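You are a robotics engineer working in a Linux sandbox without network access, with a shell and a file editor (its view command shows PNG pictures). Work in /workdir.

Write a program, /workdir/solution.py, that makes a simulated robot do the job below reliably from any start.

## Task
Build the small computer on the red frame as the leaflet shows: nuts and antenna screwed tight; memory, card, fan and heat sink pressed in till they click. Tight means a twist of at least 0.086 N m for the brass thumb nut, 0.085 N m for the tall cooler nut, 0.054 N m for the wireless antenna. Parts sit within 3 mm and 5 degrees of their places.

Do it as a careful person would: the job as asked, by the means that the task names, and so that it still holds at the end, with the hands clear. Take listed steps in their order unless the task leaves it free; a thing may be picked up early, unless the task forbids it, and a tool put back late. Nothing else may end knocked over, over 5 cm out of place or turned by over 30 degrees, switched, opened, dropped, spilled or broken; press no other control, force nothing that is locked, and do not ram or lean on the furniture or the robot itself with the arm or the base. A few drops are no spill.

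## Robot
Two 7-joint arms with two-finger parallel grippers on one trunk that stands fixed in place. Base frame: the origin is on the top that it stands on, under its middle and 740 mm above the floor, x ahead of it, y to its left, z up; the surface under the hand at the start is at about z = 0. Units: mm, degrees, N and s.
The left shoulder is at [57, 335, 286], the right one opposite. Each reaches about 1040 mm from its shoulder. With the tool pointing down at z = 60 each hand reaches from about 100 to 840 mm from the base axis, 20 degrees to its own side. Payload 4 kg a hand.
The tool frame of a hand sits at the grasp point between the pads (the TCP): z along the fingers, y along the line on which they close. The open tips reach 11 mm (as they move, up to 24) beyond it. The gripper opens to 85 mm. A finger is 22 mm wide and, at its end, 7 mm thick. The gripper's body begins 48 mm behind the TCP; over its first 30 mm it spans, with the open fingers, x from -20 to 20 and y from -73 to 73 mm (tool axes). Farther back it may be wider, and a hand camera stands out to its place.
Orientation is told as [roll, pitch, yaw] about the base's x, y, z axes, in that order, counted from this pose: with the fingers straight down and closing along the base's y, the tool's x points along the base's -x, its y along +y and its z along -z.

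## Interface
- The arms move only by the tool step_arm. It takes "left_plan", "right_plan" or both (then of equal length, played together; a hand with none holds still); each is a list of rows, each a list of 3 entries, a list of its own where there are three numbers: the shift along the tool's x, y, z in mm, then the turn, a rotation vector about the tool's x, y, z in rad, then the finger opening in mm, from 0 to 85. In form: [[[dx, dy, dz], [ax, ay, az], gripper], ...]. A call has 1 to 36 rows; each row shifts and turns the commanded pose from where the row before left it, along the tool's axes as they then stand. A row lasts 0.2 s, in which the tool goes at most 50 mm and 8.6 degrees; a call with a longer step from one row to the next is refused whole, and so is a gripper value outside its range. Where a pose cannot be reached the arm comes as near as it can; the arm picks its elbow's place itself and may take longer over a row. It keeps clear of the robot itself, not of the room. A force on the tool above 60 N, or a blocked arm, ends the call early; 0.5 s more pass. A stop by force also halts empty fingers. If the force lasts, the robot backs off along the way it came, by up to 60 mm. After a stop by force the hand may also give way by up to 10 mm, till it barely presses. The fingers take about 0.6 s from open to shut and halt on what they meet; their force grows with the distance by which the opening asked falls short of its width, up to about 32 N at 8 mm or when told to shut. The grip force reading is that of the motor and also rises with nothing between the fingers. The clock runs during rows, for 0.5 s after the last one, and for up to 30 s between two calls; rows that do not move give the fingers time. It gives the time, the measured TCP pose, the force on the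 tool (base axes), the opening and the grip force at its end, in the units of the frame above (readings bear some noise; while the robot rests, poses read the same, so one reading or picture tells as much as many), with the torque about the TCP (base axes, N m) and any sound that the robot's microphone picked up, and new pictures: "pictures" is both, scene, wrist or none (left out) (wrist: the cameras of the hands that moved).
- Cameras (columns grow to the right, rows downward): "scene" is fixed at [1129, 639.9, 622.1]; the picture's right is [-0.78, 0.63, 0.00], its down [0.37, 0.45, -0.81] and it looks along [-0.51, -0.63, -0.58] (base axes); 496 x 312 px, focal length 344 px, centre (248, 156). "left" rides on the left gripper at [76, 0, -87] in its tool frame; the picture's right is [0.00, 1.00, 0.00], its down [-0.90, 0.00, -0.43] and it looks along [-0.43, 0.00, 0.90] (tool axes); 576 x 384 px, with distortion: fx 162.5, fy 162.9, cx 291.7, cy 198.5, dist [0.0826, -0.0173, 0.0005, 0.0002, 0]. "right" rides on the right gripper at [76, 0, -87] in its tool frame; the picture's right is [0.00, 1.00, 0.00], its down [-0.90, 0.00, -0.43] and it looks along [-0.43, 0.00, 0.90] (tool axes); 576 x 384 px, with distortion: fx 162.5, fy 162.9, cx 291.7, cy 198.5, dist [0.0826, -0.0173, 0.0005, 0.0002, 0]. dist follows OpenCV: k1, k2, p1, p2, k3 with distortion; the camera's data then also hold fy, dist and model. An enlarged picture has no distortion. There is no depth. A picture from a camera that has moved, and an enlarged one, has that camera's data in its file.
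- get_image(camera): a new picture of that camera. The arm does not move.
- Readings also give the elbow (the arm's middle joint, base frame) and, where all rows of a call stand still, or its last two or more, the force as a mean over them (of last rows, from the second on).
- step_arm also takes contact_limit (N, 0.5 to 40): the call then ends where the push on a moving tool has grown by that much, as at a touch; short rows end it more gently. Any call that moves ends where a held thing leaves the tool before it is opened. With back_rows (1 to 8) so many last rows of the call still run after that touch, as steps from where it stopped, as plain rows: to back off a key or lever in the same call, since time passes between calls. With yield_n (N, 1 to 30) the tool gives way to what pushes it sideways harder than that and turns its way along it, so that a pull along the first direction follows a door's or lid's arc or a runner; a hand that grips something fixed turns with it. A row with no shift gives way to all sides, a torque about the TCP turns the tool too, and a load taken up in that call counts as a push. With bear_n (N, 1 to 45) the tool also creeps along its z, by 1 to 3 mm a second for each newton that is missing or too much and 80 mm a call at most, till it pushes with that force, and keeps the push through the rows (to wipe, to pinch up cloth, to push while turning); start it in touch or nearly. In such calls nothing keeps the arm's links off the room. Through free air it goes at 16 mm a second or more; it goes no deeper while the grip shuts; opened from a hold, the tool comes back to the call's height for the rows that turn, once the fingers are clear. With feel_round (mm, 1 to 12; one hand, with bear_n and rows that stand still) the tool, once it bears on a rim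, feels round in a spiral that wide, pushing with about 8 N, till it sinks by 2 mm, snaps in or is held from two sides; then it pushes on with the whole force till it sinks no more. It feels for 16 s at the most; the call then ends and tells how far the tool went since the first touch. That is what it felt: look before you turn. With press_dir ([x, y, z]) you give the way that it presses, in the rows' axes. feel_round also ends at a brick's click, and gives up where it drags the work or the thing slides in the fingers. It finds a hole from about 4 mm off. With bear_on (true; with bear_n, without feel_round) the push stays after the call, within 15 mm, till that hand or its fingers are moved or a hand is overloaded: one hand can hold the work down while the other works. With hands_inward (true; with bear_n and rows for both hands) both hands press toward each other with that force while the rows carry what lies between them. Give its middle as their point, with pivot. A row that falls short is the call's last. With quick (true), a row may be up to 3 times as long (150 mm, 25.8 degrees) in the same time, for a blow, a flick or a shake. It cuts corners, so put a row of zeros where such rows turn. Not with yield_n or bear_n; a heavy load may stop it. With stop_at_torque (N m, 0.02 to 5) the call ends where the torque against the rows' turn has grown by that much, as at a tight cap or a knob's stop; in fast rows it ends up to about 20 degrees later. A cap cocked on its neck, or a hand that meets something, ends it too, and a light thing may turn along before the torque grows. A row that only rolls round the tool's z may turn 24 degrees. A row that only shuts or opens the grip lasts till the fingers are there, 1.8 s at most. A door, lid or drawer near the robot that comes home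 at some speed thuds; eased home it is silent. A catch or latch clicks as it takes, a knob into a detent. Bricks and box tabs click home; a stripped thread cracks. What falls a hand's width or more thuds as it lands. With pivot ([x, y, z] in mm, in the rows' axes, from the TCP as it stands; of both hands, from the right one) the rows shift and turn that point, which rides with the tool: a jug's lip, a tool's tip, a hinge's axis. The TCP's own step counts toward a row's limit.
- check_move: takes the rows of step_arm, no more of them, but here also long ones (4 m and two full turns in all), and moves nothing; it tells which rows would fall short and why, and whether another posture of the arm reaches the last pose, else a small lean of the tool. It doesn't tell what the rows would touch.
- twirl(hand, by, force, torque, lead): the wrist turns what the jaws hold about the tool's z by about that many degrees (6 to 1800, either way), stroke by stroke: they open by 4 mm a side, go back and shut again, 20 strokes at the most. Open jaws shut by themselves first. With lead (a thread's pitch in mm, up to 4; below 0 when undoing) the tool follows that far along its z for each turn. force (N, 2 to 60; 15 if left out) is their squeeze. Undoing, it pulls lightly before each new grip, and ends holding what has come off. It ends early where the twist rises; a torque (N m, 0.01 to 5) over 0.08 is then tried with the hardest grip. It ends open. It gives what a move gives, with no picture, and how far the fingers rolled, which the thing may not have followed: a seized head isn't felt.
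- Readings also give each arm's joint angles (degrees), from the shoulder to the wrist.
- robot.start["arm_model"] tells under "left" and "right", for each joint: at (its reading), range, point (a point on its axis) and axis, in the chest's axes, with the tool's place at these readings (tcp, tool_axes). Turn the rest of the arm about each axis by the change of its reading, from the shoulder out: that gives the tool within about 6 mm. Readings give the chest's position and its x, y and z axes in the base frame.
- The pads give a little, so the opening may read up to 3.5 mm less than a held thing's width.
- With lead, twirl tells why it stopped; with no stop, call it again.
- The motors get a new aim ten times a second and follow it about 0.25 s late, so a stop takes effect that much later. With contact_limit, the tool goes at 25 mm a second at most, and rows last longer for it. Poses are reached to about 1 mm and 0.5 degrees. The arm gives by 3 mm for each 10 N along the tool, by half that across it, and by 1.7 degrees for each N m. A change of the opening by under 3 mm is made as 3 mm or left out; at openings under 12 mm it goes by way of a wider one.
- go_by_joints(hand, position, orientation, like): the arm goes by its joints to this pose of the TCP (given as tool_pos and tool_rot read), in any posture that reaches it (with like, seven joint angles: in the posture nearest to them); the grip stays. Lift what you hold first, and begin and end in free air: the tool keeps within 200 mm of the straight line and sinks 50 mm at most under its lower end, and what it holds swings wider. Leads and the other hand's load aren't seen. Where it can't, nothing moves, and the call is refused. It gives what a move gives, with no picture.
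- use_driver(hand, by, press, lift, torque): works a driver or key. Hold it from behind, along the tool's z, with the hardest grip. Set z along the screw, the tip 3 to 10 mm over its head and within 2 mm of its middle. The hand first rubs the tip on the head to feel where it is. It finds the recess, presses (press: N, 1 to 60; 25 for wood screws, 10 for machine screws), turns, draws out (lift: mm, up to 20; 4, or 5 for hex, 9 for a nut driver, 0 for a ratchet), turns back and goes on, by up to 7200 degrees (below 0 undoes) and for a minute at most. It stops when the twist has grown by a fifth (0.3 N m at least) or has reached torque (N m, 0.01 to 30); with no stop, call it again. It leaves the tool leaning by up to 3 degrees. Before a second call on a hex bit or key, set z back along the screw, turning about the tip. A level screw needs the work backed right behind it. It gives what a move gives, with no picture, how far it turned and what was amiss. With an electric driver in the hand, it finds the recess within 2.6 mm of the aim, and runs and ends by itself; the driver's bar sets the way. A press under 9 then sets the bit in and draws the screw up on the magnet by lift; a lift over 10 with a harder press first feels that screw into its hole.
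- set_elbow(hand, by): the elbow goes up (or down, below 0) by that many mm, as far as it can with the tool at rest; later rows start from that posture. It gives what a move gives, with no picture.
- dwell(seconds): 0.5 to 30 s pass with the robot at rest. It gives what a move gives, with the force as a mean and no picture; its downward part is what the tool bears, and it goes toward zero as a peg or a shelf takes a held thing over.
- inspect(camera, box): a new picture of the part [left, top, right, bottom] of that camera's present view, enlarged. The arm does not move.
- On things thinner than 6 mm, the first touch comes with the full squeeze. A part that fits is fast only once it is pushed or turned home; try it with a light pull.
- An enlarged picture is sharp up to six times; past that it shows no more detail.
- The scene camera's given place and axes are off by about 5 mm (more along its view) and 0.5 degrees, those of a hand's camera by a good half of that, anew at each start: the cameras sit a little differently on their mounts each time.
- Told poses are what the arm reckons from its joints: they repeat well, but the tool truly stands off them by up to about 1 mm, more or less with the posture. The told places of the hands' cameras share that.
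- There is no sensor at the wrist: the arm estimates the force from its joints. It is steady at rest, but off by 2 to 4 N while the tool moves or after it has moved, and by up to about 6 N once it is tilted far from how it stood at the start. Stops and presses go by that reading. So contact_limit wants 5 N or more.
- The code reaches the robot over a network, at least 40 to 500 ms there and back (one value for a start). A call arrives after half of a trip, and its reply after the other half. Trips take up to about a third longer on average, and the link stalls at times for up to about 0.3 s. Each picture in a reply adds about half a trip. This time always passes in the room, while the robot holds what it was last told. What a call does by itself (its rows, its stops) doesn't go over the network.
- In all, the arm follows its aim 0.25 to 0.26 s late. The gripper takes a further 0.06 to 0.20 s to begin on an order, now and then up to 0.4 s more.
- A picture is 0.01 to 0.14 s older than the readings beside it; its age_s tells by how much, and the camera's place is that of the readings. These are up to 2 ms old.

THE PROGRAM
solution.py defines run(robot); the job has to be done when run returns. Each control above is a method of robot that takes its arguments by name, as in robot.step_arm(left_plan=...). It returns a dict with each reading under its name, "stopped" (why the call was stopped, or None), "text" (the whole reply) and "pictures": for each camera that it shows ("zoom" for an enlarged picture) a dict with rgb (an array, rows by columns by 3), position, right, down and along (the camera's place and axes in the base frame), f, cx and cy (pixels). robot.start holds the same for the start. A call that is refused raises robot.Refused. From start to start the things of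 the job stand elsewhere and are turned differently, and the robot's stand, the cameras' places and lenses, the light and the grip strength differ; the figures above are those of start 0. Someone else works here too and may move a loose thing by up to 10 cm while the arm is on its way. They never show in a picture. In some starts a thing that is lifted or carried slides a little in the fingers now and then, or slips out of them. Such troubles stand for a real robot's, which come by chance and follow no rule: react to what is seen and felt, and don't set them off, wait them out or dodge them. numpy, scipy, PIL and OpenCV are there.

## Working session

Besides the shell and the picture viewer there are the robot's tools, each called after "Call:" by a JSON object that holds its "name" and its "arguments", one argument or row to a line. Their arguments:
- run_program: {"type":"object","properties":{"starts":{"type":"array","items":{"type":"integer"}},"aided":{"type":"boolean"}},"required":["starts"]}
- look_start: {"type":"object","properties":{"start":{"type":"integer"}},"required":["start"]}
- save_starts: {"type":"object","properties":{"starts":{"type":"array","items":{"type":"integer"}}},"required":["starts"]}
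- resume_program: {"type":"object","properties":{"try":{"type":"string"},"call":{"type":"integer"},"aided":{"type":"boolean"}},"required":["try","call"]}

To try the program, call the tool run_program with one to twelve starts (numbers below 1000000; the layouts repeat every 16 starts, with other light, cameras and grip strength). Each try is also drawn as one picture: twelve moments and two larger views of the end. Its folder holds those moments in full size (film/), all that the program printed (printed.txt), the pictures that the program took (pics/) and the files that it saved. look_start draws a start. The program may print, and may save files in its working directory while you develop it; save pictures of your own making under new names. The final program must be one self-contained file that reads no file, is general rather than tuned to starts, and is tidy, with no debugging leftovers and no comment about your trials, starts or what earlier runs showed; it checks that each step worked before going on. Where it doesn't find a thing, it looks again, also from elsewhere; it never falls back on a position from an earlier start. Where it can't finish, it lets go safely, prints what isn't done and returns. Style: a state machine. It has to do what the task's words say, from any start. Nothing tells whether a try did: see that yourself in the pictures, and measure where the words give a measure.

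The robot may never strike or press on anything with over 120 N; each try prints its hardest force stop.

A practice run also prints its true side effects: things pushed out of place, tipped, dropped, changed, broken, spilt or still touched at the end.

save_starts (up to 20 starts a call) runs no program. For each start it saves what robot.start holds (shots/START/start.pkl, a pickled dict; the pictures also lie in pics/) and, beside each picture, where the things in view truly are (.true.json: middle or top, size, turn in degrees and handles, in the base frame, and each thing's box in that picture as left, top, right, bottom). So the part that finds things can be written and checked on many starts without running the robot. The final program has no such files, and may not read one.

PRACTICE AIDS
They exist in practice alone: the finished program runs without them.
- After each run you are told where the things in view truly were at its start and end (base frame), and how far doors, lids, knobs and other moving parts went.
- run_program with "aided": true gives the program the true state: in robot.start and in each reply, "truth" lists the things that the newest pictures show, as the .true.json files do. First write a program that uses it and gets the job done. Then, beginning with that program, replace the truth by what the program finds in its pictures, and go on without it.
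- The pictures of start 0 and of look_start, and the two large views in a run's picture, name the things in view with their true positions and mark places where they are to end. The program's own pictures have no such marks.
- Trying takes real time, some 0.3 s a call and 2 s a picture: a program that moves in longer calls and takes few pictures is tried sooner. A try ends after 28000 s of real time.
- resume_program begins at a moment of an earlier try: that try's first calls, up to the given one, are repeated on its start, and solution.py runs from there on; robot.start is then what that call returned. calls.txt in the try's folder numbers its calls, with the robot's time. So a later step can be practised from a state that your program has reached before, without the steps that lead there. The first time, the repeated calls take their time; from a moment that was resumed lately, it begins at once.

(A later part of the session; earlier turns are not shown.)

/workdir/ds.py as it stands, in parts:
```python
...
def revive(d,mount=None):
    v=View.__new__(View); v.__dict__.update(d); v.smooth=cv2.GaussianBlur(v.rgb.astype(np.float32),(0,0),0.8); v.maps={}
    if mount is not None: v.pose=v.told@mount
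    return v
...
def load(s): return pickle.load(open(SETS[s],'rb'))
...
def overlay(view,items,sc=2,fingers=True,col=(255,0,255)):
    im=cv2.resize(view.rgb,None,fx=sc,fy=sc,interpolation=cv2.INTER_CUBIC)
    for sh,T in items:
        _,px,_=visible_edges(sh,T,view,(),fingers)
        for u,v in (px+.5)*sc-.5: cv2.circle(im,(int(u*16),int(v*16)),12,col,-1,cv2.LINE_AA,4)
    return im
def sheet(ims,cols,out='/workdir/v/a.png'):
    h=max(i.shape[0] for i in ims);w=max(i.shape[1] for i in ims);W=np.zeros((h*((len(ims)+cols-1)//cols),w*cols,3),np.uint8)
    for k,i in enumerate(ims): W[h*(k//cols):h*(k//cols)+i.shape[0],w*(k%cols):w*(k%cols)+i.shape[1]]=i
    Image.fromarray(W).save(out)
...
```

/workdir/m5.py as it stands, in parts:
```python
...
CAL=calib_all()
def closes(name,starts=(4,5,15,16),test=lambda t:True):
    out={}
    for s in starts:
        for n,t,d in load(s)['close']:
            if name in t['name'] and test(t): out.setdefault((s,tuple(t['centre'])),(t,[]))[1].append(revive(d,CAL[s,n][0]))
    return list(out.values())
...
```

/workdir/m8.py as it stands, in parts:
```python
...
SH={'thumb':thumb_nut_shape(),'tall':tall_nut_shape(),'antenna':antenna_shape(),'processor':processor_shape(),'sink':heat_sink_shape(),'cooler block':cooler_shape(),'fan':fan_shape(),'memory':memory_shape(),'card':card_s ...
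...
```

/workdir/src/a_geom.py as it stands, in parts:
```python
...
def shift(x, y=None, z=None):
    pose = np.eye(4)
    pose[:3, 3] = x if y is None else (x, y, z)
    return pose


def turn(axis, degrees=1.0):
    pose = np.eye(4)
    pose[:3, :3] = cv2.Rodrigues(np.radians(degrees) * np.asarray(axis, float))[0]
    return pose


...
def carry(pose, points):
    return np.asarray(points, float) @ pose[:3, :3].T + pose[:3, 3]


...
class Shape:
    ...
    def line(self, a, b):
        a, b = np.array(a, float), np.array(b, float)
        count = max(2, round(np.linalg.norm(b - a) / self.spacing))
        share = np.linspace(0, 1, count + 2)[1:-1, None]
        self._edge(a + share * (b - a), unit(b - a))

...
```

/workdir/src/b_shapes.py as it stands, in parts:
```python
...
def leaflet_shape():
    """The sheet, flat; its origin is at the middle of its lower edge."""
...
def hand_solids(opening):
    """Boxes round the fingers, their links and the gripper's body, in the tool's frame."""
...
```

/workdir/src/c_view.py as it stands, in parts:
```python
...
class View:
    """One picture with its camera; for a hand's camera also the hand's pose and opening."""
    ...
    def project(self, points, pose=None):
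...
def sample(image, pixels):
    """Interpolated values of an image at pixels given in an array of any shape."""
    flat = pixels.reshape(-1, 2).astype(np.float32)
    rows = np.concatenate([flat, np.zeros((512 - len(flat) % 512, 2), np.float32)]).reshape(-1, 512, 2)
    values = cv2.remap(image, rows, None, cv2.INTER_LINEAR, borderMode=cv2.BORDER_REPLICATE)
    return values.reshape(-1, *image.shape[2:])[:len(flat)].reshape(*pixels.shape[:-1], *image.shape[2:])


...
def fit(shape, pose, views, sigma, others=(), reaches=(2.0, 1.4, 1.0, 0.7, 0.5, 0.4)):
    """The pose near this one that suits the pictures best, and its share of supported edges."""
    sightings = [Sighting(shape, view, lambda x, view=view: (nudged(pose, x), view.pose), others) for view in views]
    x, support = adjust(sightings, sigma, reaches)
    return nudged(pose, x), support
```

Call:
{"name": "run_program", "arguments": {
  "starts": [4,0,9],
  "aided": true
}}

```text
start 4: the program did not end by itself; ended at 21114 s after 9846 calls; force stops 0; side effects: none; picture: runs/015_start4/film.png
truly, at the start (base frame, mm): small power supply middle [650.0, 300.0, 26.0], turned 90.0 degrees; mini motherboard middle [625.0, -295.0, 46.0], turned 90.0 degrees; processor chip middle [680.0, 370.0, 19.0], turned 90.0 degrees; copper cooler block middle [465.0, -380.0, 19.0], turned 90.0 degrees; storage drive middle [440.0, 200.0, 56.0], turned 90.0 degrees; storage drive middle [440.0, 305.0, 56.0], turned 90.0 degrees; brass thumb nut middle [574.0, 320.0, 14.0], turned 83.0 degrees; brass thumb nut middle [715.0, 129.0, 14.0], turned 87.0 degrees; tall cooler nut middle [435.0, 45.0, 25.0], turned 90.0 degrees; tall cooler nut middle [435.0, 105.0, 25.0], turned 90.0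 degrees; memory module middle [635.0, 180.0, 25.0], turned 90.0 degrees; memory module middle [635.0, 225.0, 25.0], turned 90.0 degrees; cooler fan middle [419.0, -279.0, 14.0], turned 58.0 degrees; chipset heat sink middle [578.0, -188.0, 15.0], turned 142.0 degrees; slim graphics card middle [357.0, -145.0, 8.0], turned -83.0 degrees; wireless antenna middle [495.0, 375.0, 35.0], turned 90.0 degrees
truly, at the end (base frame, mm): small power supply middle [650.0, 300.0, 26.0], turned 90.0 degrees; mini motherboard middle [583.0, -65.0, 44.0], turned 89.0 degrees; processor chip middle [680.0, 370.0, 19.0], turned 90.0 degrees; copper cooler block middle [465.0, -380.0, 19.0], turned 90.0 degrees; storage drive middle [440.0, 200.0, 56.0], turned 90.0 degrees; storage drive middle [440.0, 305.0, 56.0], turned 90.0 degrees; brass thumb nut middle [574.0, 320.0, 14.0], turned 83.0 degrees; brass thumb nut middle [508.0, -139.0, 38.0], turned -64.0 degrees; tall cooler nut middle [435.0, 45.0, 25.0], turned 90.0 degrees; tall cooler nut middle [435.0, 105.0, 25.0], turned 90.0 degrees; memory module middle [635.0, 180.0, 25.0], turned 90.0 degrees; memory module middle [635.0, 225.0, 25.0], turned 90.0 degrees; cooler fan middle [419.0, -279.0, 14.0], turned 58.0 degrees; chipset heat sink middle [578.0, -188.0, 15.0], turned 142.0 degrees; slim graphics card middle [357.0, -145.0, 8.0], turned -83.0 degrees; wireless antenna middle [495.0, 375.0, 35.0], turned 90.0 degrees
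 [-0.2  0.   0.7] Qz 0.0 w 23.1 left hand out of reach, approached as far as the arm can: row 4 (row 4: joint 7 at its end (1 is at the shoulder); short by 0.0 mm and 24.0 degrees)
fast -150351 t21092 j-175 [ 509.3 -139.7   59.4] F [-0.3  0.   0.8] Qz -0.04 w 23.1 left hand out of reach, approached as far as the arm can: row 4 (row 4: joint 7 at its end (1 is at the shoulder); short by 0.0 mm and 24.0 degrees)
fast -150367 t21094 j-175 [ 509.3 -139.7   59.4] F [-0.3  0.   0.7] Qz -0.06 w 23.1 left hand out of reach, approached as far as the arm can: row 4 (row 4: joint 7 at its end (1 is at the shoulder); short by 0.0 mm and 24.0 degrees)
fast -150382 t21096 j-175 [ 509.3 -139.7   59.4] F [-0.4 -0.1  0.7] Qz -0.07 w 23.1 left hand out of reach, approached as far as the arm can: row 4 (row 4: joint 7 at its end (1 is at the shoulder); short by 0.0 mm and 24.0 degrees)
fast -150397 t21099 j-175 [ 509.4 -139.7   59.3] F [-0.1 -0.1  1.1] Qz -0.02 w 23.1 left hand out of reach, approached as far as the arm can: row 4 (row 4: joint 7 at its end (1 is at the shoulder); short by 0.0 mm and 24.0 degrees)
fast -150412 t21101 j-175 [ 509.4 -139.7   59.3] F [-0.1 -0.1  1.1] Qz -0.01 w 23.1 left hand out of reach, approached as far as the arm can: row 4 (row 4: joint 7 at its end (1 is at the shoulder); short by 0.0 mm and 24.0 degrees)
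fast -150427 t21103 j-175 [ 509.4 -139.7   59.2] F [ 0.  -0.1  1. ] Qz -0.01 w 23.1 left hand out of reach, approached as far as the arm can: row 4 (row 4: joint 7 at its end (1 is at the shoulder); short by 0.0 mm and 24.0 degrees)
fast -150443 t21105 j-175 [ 509.4 -139.7   59.2] F [0.  0.1 1.2] Qz -0.02 w 23.1 left hand out of reach, approached as far as the arm can: row 4 (row 4: joint 7 at its end (1 is at the shoulder); short by 0.0 mm and 24.0 degrees)
fast -150458 t21107 j-175 [ 509.4 -139.7   59.2] F [0.1 0.1 1.1] Qz -0.01 w 23.1 left hand out of reach, approached as far as the arm can: row 4 (row 4: joint 7 at its end (1 is at the shoulder); short by 0.0 mm and 24.0 degrees)
fast -150473 t21109 j-175 [ 509.4 -139.7   59.1] F [0.2 0.  1.1] Qz -0.03 w 23.1 left hand out of reach, approached as far as the arm can: row 4 (row 4: joint 7 at its end (1 is at the shoulder); short by 0.0 mm and 24.0 degrees)
fast -150488 t21112 j-175 [ 509.4 -139.7   59.1] F [ 1.  -0.3  0.9] Qz 0.0 w 23.1 left hand out of reach, approached as far as the arm can: row 4 (row 4: joint 7 at its end (1 is at the shoulder); short by 0.0 mm and 24.0 degrees)

start 0: the program did not end by itself; ended at 32465 s after 16471 calls; force stops 0; side effects: none; picture: runs/015_start0/film.png
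truly, at the start (base frame, mm): small power supply middle [750.0, 300.0, 26.0], turned 90.0 degrees; mini motherboard middle [725.0, -295.0, 46.0], turned 90.0 degrees; processor chip middle [780.0, 370.0, 19.0], turned 90.0 degrees; copper cooler block middle [565.0, -380.0, 19.0], turned 90.0 degrees; storage drive middle [540.0, 200.0, 56.0], turned 90.0 degrees; storage drive middle [540.0, 305.0, 56.0], turned 90.0 degrees; brass thumb nut middle [476.0, 220.0, 8.0], turned 112.0 degrees; brass thumb nut middle [694.0, 355.0, 14.0], turned 140.0 degrees; tall cooler nut middle [535.0, 45.0, 25.0], turned 90.0 degrees; tall cooler nut middle [535.0, 105.0, 25.0], turned 90.0 degrees; memory module middle [735.0, 180.0, 25.0], turned 90.0 degrees; memory module middle [735.0, 225.0, 25.0], turned 90.0 degrees; cooler fan middle [522.0, -300.0, 14.0], turned 119.0 degrees; chipset heat sink middle [533.0, -203.0, 15.0], turned 71.0 degrees; slim graphics card middle [535.0, -75.0, 38.0], turned 90.0 degrees; wireless antenna middle [595.0, 375.0, 35.0], turned 90.0 degrees
truly, at the end (base frame, mm): small power supply middle [750.0, 300.0, 26.0], turned 90.0 degrees; mini motherboard middle [685.0, -65.0, 44.0], turned 90.0 degrees; processor chip middle [780.0, 370.0, 19.0], turned 90.0 degrees; copper cooler block middle [565.0, -380.0, 19.0], turned 90.0 degrees; storage drive middle [540.0, 200.0, 56.0], turned 90.0 degrees; storage drive middle [540.0, 305.0, 56.0], turned 90.0 degrees; brass thumb nut middle [760.0, 10.0, 38.0], turned -24.0 degrees; brass thumb nut middle [694.0, 355.0, 14.0], turned 140.0 degrees; tall cooler nut middle [535.0, 45.0, 25.0], turned 90.0 degrees; tall cooler nut middle [535.0, 105.0, 25.0], turned 90.0 degrees; memory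 module middle [735.0, 180.0, 25.0], turned 90.0 degrees; memory module middle [735.0, 225.0, 25.0], turned 90.0 degrees; cooler fan middle [522.0, -300.0, 14.0], turned 119.0 degrees; chipset heat sink middle [533.0, -203.0, 15.0], turned 71.0 degrees; slim graphics card middle [535.0, -75.0, 38.0], turned 90.0 degrees; wireless antenna middle [595.0, 375.0, 35.0], turned 90.0 degrees
 j-175 [737.1   9.   63.4] F [-1.2 -2.1 -0.7] Qz 0.38 w 23.1 left hand out of reach, approached as far as the arm can: row 4 (row 4: joint 7 at its end (1 is at the shoulder); short by 0.0 mm and 24.0 degrees)
fast -246180 t32446 j-175 [737.1   9.   63.4] F [-1.3 -2.2 -0.8] Qz 0.39 w 23.1 left hand out of reach, approached as far as the arm can: row 4 (row 4: joint 7 at its end (1 is at the shoulder); short by 0.0 mm and 24.0 degrees)
fast -246195 t32448 j-175 [737.1   9.   63.4] F [-1.2 -2.2 -0.7] Qz 0.37 w 23.1 left hand out of reach, approached as far as the arm can: row 4 (row 4: joint 7 at its end (1 is at the shoulder); short by 0.0 mm and 24.0 degrees)
fast -246210 t32450 j-175 [737.1   9.   63.4] F [-1.2 -2.2 -0.7] Qz 0.37 w 23.1 left hand out of reach, approached as far as the arm can: row 4 (row 4: joint 7 at its end (1 is at the shoulder); short by 0.0 mm and 24.0 degrees)
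fast -246225 t32451 j-175 [737.1   9.   63.4] F [-1.2 -2.2 -0.8] Qz 0.39 w 23.1 left hand out of reach, approached as far as the arm can: row 4 (row 4: joint 7 at its end (1 is at the shoulder); short by 0.0 mm and 24.0 degrees)
fast -246240 t32453 j-175 [737.1   9.   63.4] F [-1.1 -2.2 -0.7] Qz 0.38 w 23.1 left hand out of reach, approached as far as the arm can: row 4 (row 4: joint 7 at its end (1 is at the shoulder); short by 0.0 mm and 24.0 degrees)
fast -246255 t32455 j-175 [737.1   9.   63.4] F [-1.3 -2.2 -0.8] Qz 0.39 w 23.1 left hand out of reach, approached as far as the arm can: row 4 (row 4: joint 7 at its end (1 is at the shoulder); short by 0.0 mm and 24.0 degrees)
fast -246270 t32457 j-175 [737.1   9.   63.4] F [-1.2 -2.2 -0.7] Qz 0.38 w 23.1 left hand out of reach, approached as far as the arm can: row 4 (row 4: joint 7 at its end (1 is at the shoulder); short by 0.0 mm and 24.0 degrees)
fast -246285 t32459 j-175 [737.1   9.   63.4] F [-1.2 -2.2 -0.6] Qz 0.38 w 23.1 left hand out of reach, approached as far as the arm can: row 4 (row 4: joint 7 at its end (1 is at the shoulder); short by 0.0 mm and 24.0 degrees)
fast -246300 t32461 j-175 [737.1   9.   63.4] F [-1.2 -2.2 -0.7] Qz 0.37 w 23.1 left hand out of reach, approached as far as the arm can: row 4 (row 4: joint 7 at its end (1 is at the shoulder); short by 0.0 mm and 24.0 degrees)
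fast -246315 t32463 j-175 [737.1   9.   63.4] F [-1.2 -2.3 -0.7] Qz 0.38 w 23.1 left hand out of reach, approached as far as the arm can: row 4 (row 4: joint 7 at its end (1 is at the shoulder); short by 0.0 mm and 24.0 degrees)

start 9: the program ran to its end; ended at 70 s after 36 calls; force stops 0; side effects: none; picture: runs/015_start9/film.png
truly, at the start (base frame, mm): small power supply middle [700.0, 250.0, 26.0], turned 90.0 degrees; mini motherboard middle [675.0, -345.0, 46.0], turned 90.0 degrees; processor chip middle [730.0, 320.0, 19.0], turned 90.0 degrees; copper cooler block middle [515.0, -430.0, 19.0], turned 90.0 degrees; storage drive middle [490.0, 150.0, 56.0], turned 90.0 degrees; storage drive middle [490.0, 255.0, 56.0], turned 90.0 degrees; brass thumb nut middle [671.0, 326.0, 14.0], turned -175.0 degrees; brass thumb nut middle [600.0, 373.0, 8.0], turned 27.0 degrees; tall cooler nut middle [485.0, -5.0, 25.0], turned 90.0 degrees; tall cooler nut middle [485.0, 55.0, 25.0], turned 90.0 degrees; memory module middle [685.0, 130.0, 25.0], turned 90.0 degrees; memory module middle [685.0, 175.0, 25.0], turned 90.0 degrees; cooler fan middle [407.0, -321.0, 8.0], turned 117.0 degrees; chipset heat sink middle [498.0, -225.0, 15.0], turned 155.0 degrees; slim graphics card middle [485.0, -125.0, 38.0], turned 90.0 degrees; wireless antenna middle [545.0, 325.0, 35.0], turned 90.0 degrees
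truly, at the end (base frame, mm): small power supply middle [700.0, 250.0, 26.0], turned 90.0 degrees; mini motherboard middle [675.0, -345.0, 46.0], turned 90.0 degrees; processor chip middle [730.0, 320.0, 19.0], turned 90.0 degrees; copper cooler block middle [515.0, -430.0, 19.0], turned 90.0 degrees; storage drive middle [490.0, 150.0, 56.0], turned 90.0 degrees; storage drive middle [490.0, 255.0, 56.0], turned 90.0 degrees; brass thumb nut middle [671.0, 326.0, 14.0], turned -175.0 degrees; brass thumb nut middle [600.0, 373.0, 8.0], turned 27.0 degrees; tall cooler nut middle [485.0, -5.0, 25.0], turned 90.0 degrees; tall cooler nut middle [485.0, 55.0, 25.0], turned 90.0 degrees; memory module middle [685.0, 130.0, 25.0], turned 90.0 degrees; memory module middle [685.0, 175.0, 25.0], turned 90.0 degrees; cooler fan middle [407.0, -321.0, 8.0], turned 117.0 degrees; chipset heat sink middle [498.0, -225.0, 15.0], turned 155.0 degrees; slim graphics card middle [485.0, -125.0, 38.0], turned 90.0 degrees; wireless antenna middle [545.0, 325.0, 35.0], turned 90.0 degrees
0 [ 635. -115.    0.]
[-30.2  38.2 -28.3  97.5 -59.4  73.5 127.9] [ 44.6  35.5  24.6  72.6 -14.6  75.2 -20.4]
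[-29.4  38.  -27.2  97.4 -59.6  74.  127.8] [  55.4   39.    45.8   73.6  -27.4   78.2 -100.8]
[-29.   37.9 -26.6  97.4 -60.1  74.5 128.1] [ 44.5  35.4  24.1  72.6 -14.   75.  -20.9]
[-28.7  37.6 -26.   97.3 -60.1  74.8 128. ] [  54.9   39.    45.3   73.3  -27.4   78.4 -100.9]
```

```bash
cd /workdir
for s in 4 0; do head -16 runs/015_start$s/printed.txt | cut -c1-190; done; ls runs/015_start9; du -sh runs
```

```text
0 [585. -65.   0.]
shut [ 623.1 -368.3   63.2] F [-0.4  1.9  1. ] Qz 0.29 w 22.1 
touch 1.1 [ 582.5 -138.1   61.4] F [ 0.1  2.5 -2.3] Qz 0.18 w 22.1 row 9 (right hand): contact
  T mini motherboard [([585.0, -65.0, 44.0], 90.0, 0)]
shut [714.7 129.   35.9] F [-0.4  0.2 -0.6] Qz -0.1 w 14.5 
stretch 650.2426041103428
touch 7.6 [ 510.5 -140.6   63.7] F [ 0.2 -0.3 -1.1] Qz -0.07 w 13.9 row 6 (left hand): contact
feel 3.5 [ 508.5 -139.7   59.6] F [-2.6  1.5 -2.1] Qz -0.03 w 13.9 the left : [-1.3, 0.8, -0.1] | row 10 (left hand): SANK
  T brass thumb nut [([574.0, 320.0, 14.0], 84.0, 0), ([509.0, -140.0, 38.0], 79.0, 0)]
[48.5 58.6  5.5 56.9 -5.1 63.5 -8.6]
fast 151 t79 j-142 [ 509.4 -140.3   59.6] F [-0.5 -1.3 -0.3] Qz -0.1 w 23.1 
  T brass thumb nut [([574.0, 320.0, 14.0], 84.0, 0), ([509.0, -140.0, 38.0], -47.0, 0)]
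fast 168 t84 j-175 [ 509.3 -139.8   59.2] F [-1.  -0.1 -0.7] Qz -0.03 w 23.1 left hand out of reach, approached as far as the arm can: row 7 (row 7: joint 7 at its end (1 is at the shoulder)
  T brass thumb nut [([574.0, 320.0, 14.0], 84.0, 0), ([509.0, -140.0, 38.0], -63.0, 0)]
solution.py:1145: RuntimeWarning: divide by zero encountered in scalar divide
  rows=a.rest_rows(1)+[[[0,0,fwd/n/360*0.7],[0,0,np.radians(fwd/n)],a.asked]]*n+a.rest_rows(1); done+=fwd
0 [685. -65.   0.]
shut [ 722.9 -369.3   62.1] F [0.7 1.1 3.3] Qz 0.14 w 22.1 
touch 0.0 [ 682.8 -139.5   60.3] F [-1.  -0.1  0.5] Qz 0.19 w 22.1 row 9 (right hand): contact
  T mini motherboard [([685.0, -65.0, 44.0], 90.0, 0)]
shut [473.5 221.6  33.3] F [-2.   0.7  1.5] Qz 0.08 w 14.8 
stretch 726.7558406950061
touch 5.1 [757.1  11.1  63.4] F [ 0.3 -0.9  2.5] Qz -0.07 w 14.8 row 7 (left hand): contact
  T brass thumb nut [([760.0, 10.0, 38.0], 113.0, 0), ([694.0, 355.0, 14.0], 140.0, 0)]
[24.9 73.9  2.5 22.1 -2.5 74.8  1.1]
fast 161 t69 j-143 [756.9  12.1  63.5] F [-1.   0.4  1.2] Qz 0.09 w 23.7 
  T brass thumb nut [([760.0, 10.0, 38.0], -28.0, 0), ([694.0, 355.0, 14.0], 140.0, 0)]
fast 178 t73 j-175 [757.1  11.6  63. ] F [0.5 0.4 0.6] Qz 0.06 w 23.7 left hand out of reach, approached as far as the arm can: row 7 (row 7: joint 7 at its end (1 is at the shoulder); short
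  T brass thumb nut [([760.0, 10.0, 38.0], -47.0, 0), ([694.0, 355.0, 14.0], 140.0, 0)]
solution.py:1145: RuntimeWarning: divide by zero encountered in scalar divide
  rows=a.rest_rows(1)+[[[0,0,fwd/n/360*0.7],[0,0,np.radians(fwd/n)],a.asked]]*n+a.rest_rows(1); done+=fwd
fast 163 t77 j-176 [756.5  12.2  63.2] F [0.4 0.3 2.4] Qz 0.03 w 22.9 left hand out of reach, approached as far as the arm can: row 4 (row 4: joint 7 at its end (1 is at the shoulder); short
H.pkl
calls.txt
film
film.png
pics
printed.txt
solution.py
761M	runs
```

```bash
cd /workdir; cat > h1.py <<'E'
from ds import *
H=pickle.load(open('runs/015_start9/H.pkl','rb'))
ims=[]
for p,T,w in H:
    v=View(p); im=v.rgb.copy()
    if 'dist' in p and np.any(p['dist']): continue
    im=cv2.resize(im,None,fx=1.,fy=1.)
    for box in hand_solids(w):
        c=carry(T,list(itertools.product(*box.T))); cv2.polylines(im,[cv2.convexHull(v.project(c).round().astype(np.int32))],True,(0,255,0),1)
    box=np.array([(40,-30,-125),(100,30,-72)],float); c=carry(T,list(itertools.product(*box.T))); px=v.project(c).round().astype(int)
    for i,j in itertools.combinations(range(8),2):
        if bin(i^j).count('1')==1: cv2.line(im,tuple(px[i]),tuple(px[j]),(255,0,255),1)
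    ims.append(im)
sheet(ims,3)
E
python3 h1.py
```

```text
(no output)
```

View /workdir/v/a.png

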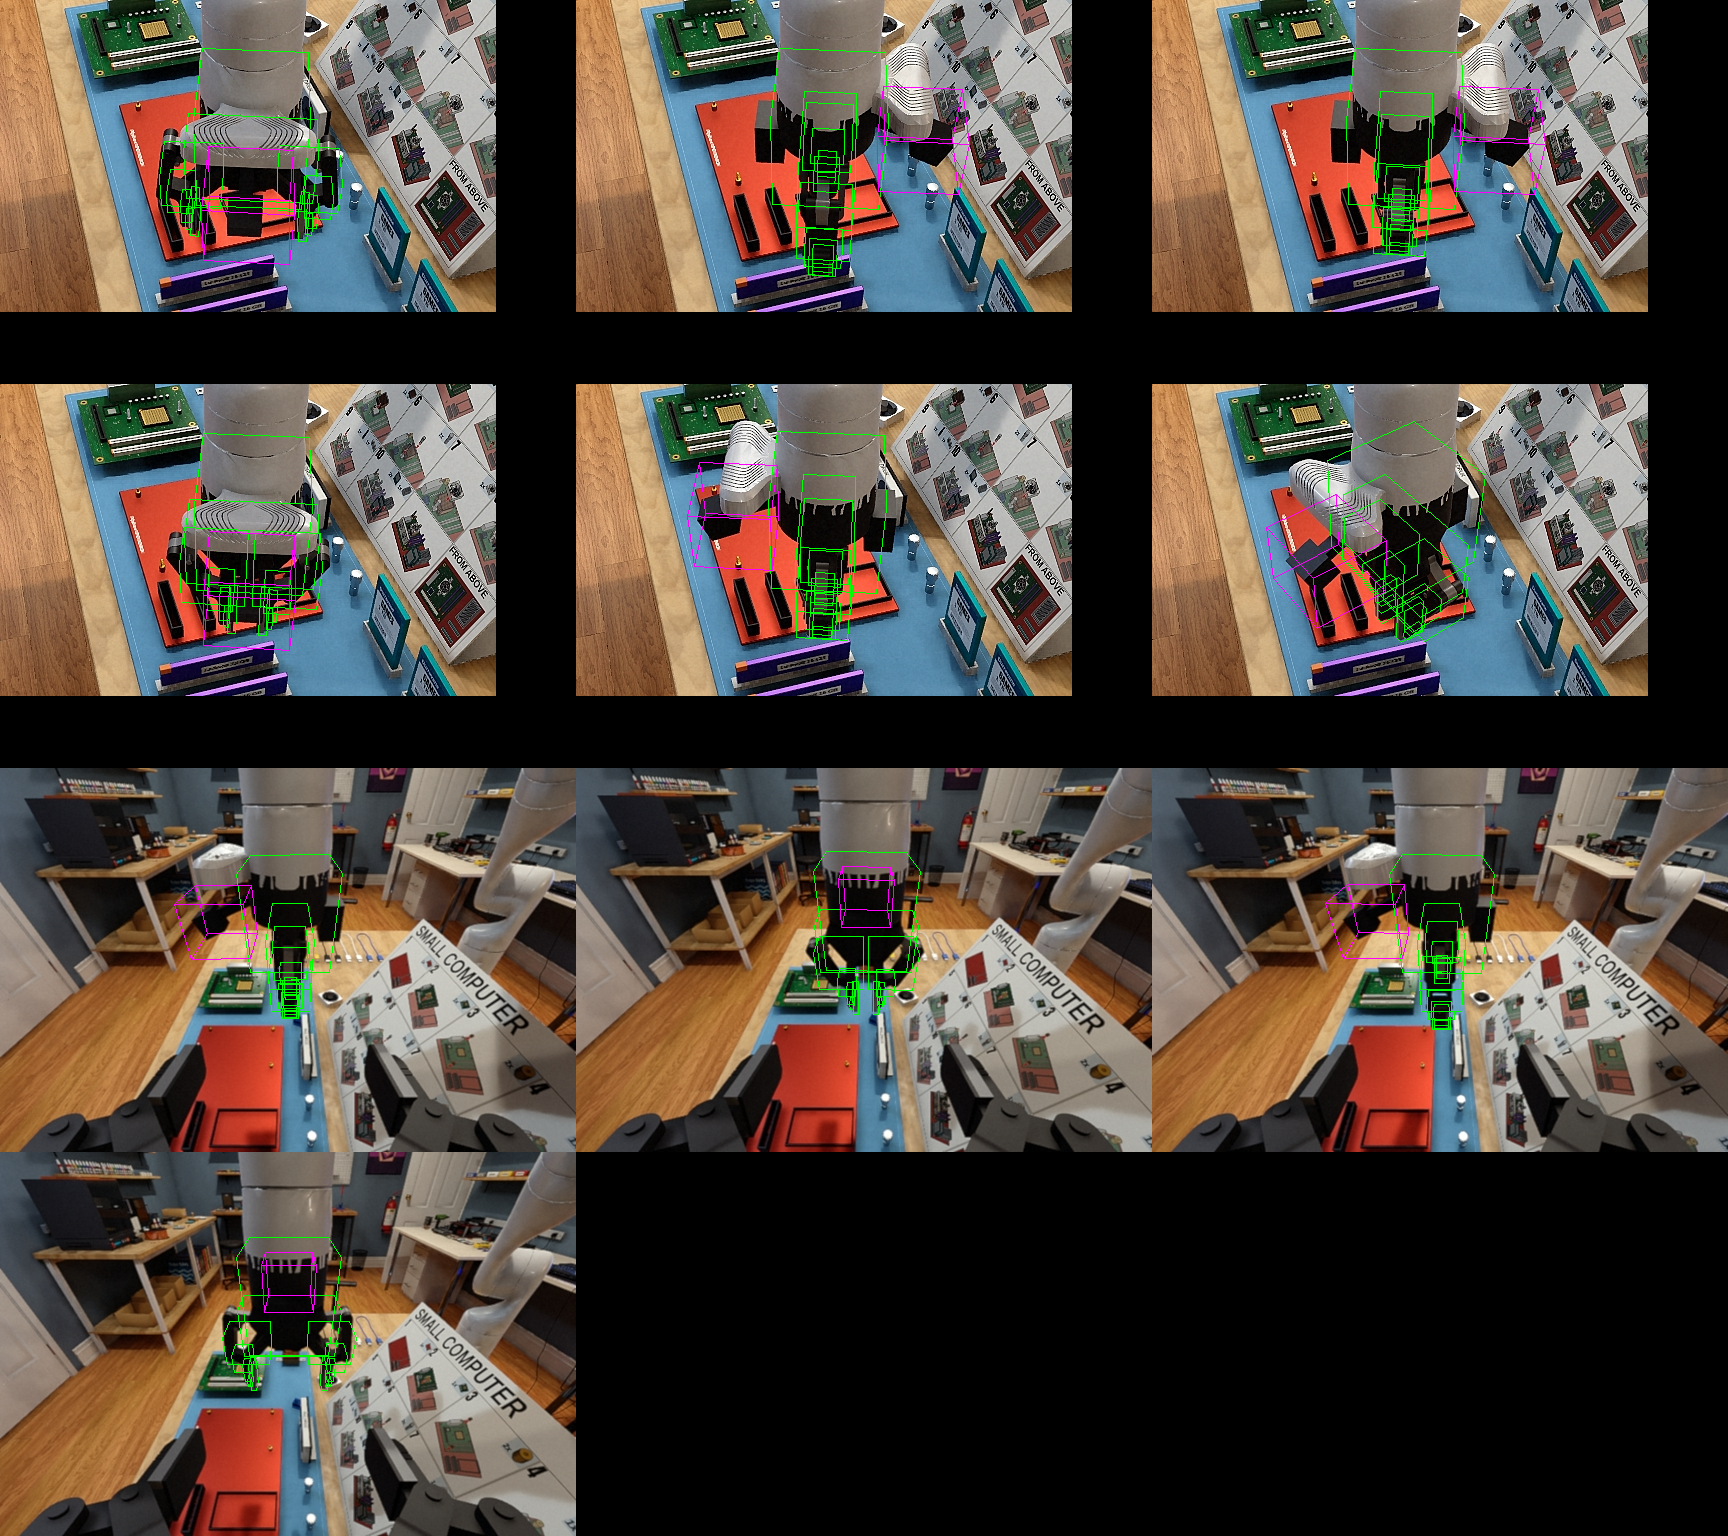

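```bash
cd /workdir; rm -f runs/015_start[04]/printed.txt runs/015_start[04]/calls.txt
cat > h2.py <<'E'
from m8 import *
ims=[]
for t,vs in closes('sink')[:2]:
    T=shift(*t['centre'][:2],t['foot_top_z'][0])@turn(Z,t['yaw']-90); T=fit(SH['sink'],T,vs,(2,2,.3,.1,.1,1),reaches=(3,2,1.5,1))[0]
    for v in vs[:1]:
        g=np.stack(np.meshgrid(np.linspace(-16,16,320),np.linspace(16,-16,320),[17.0]),-1)[:,:,0]
        ims.append(sample(v.rgb,v.project(carry(T,g))))
L=leaflet_shape()
for s in (0,4,12,6,15):
    C=load(s); f=CAL[s,'left'][1]; T=shift(f[0,3]-265,f[1,3]-25,0)@turn(Y,60)
    v=revive(C['right']['sv'][0],CAL[s,'right'][0]); ims.append(overlay(v,[(L,T)],1)[:,:])
    if s in(4,12): ims.append(overlay(View(pickle.load(open(f'shots/{s}/start.pkl','rb'))['pictures']['scene']),[(L,T)],1))
sheet(ims,3)
E
OMP_NUM_THREADS=1 python3 h2.py
```

```text
(no output)
```

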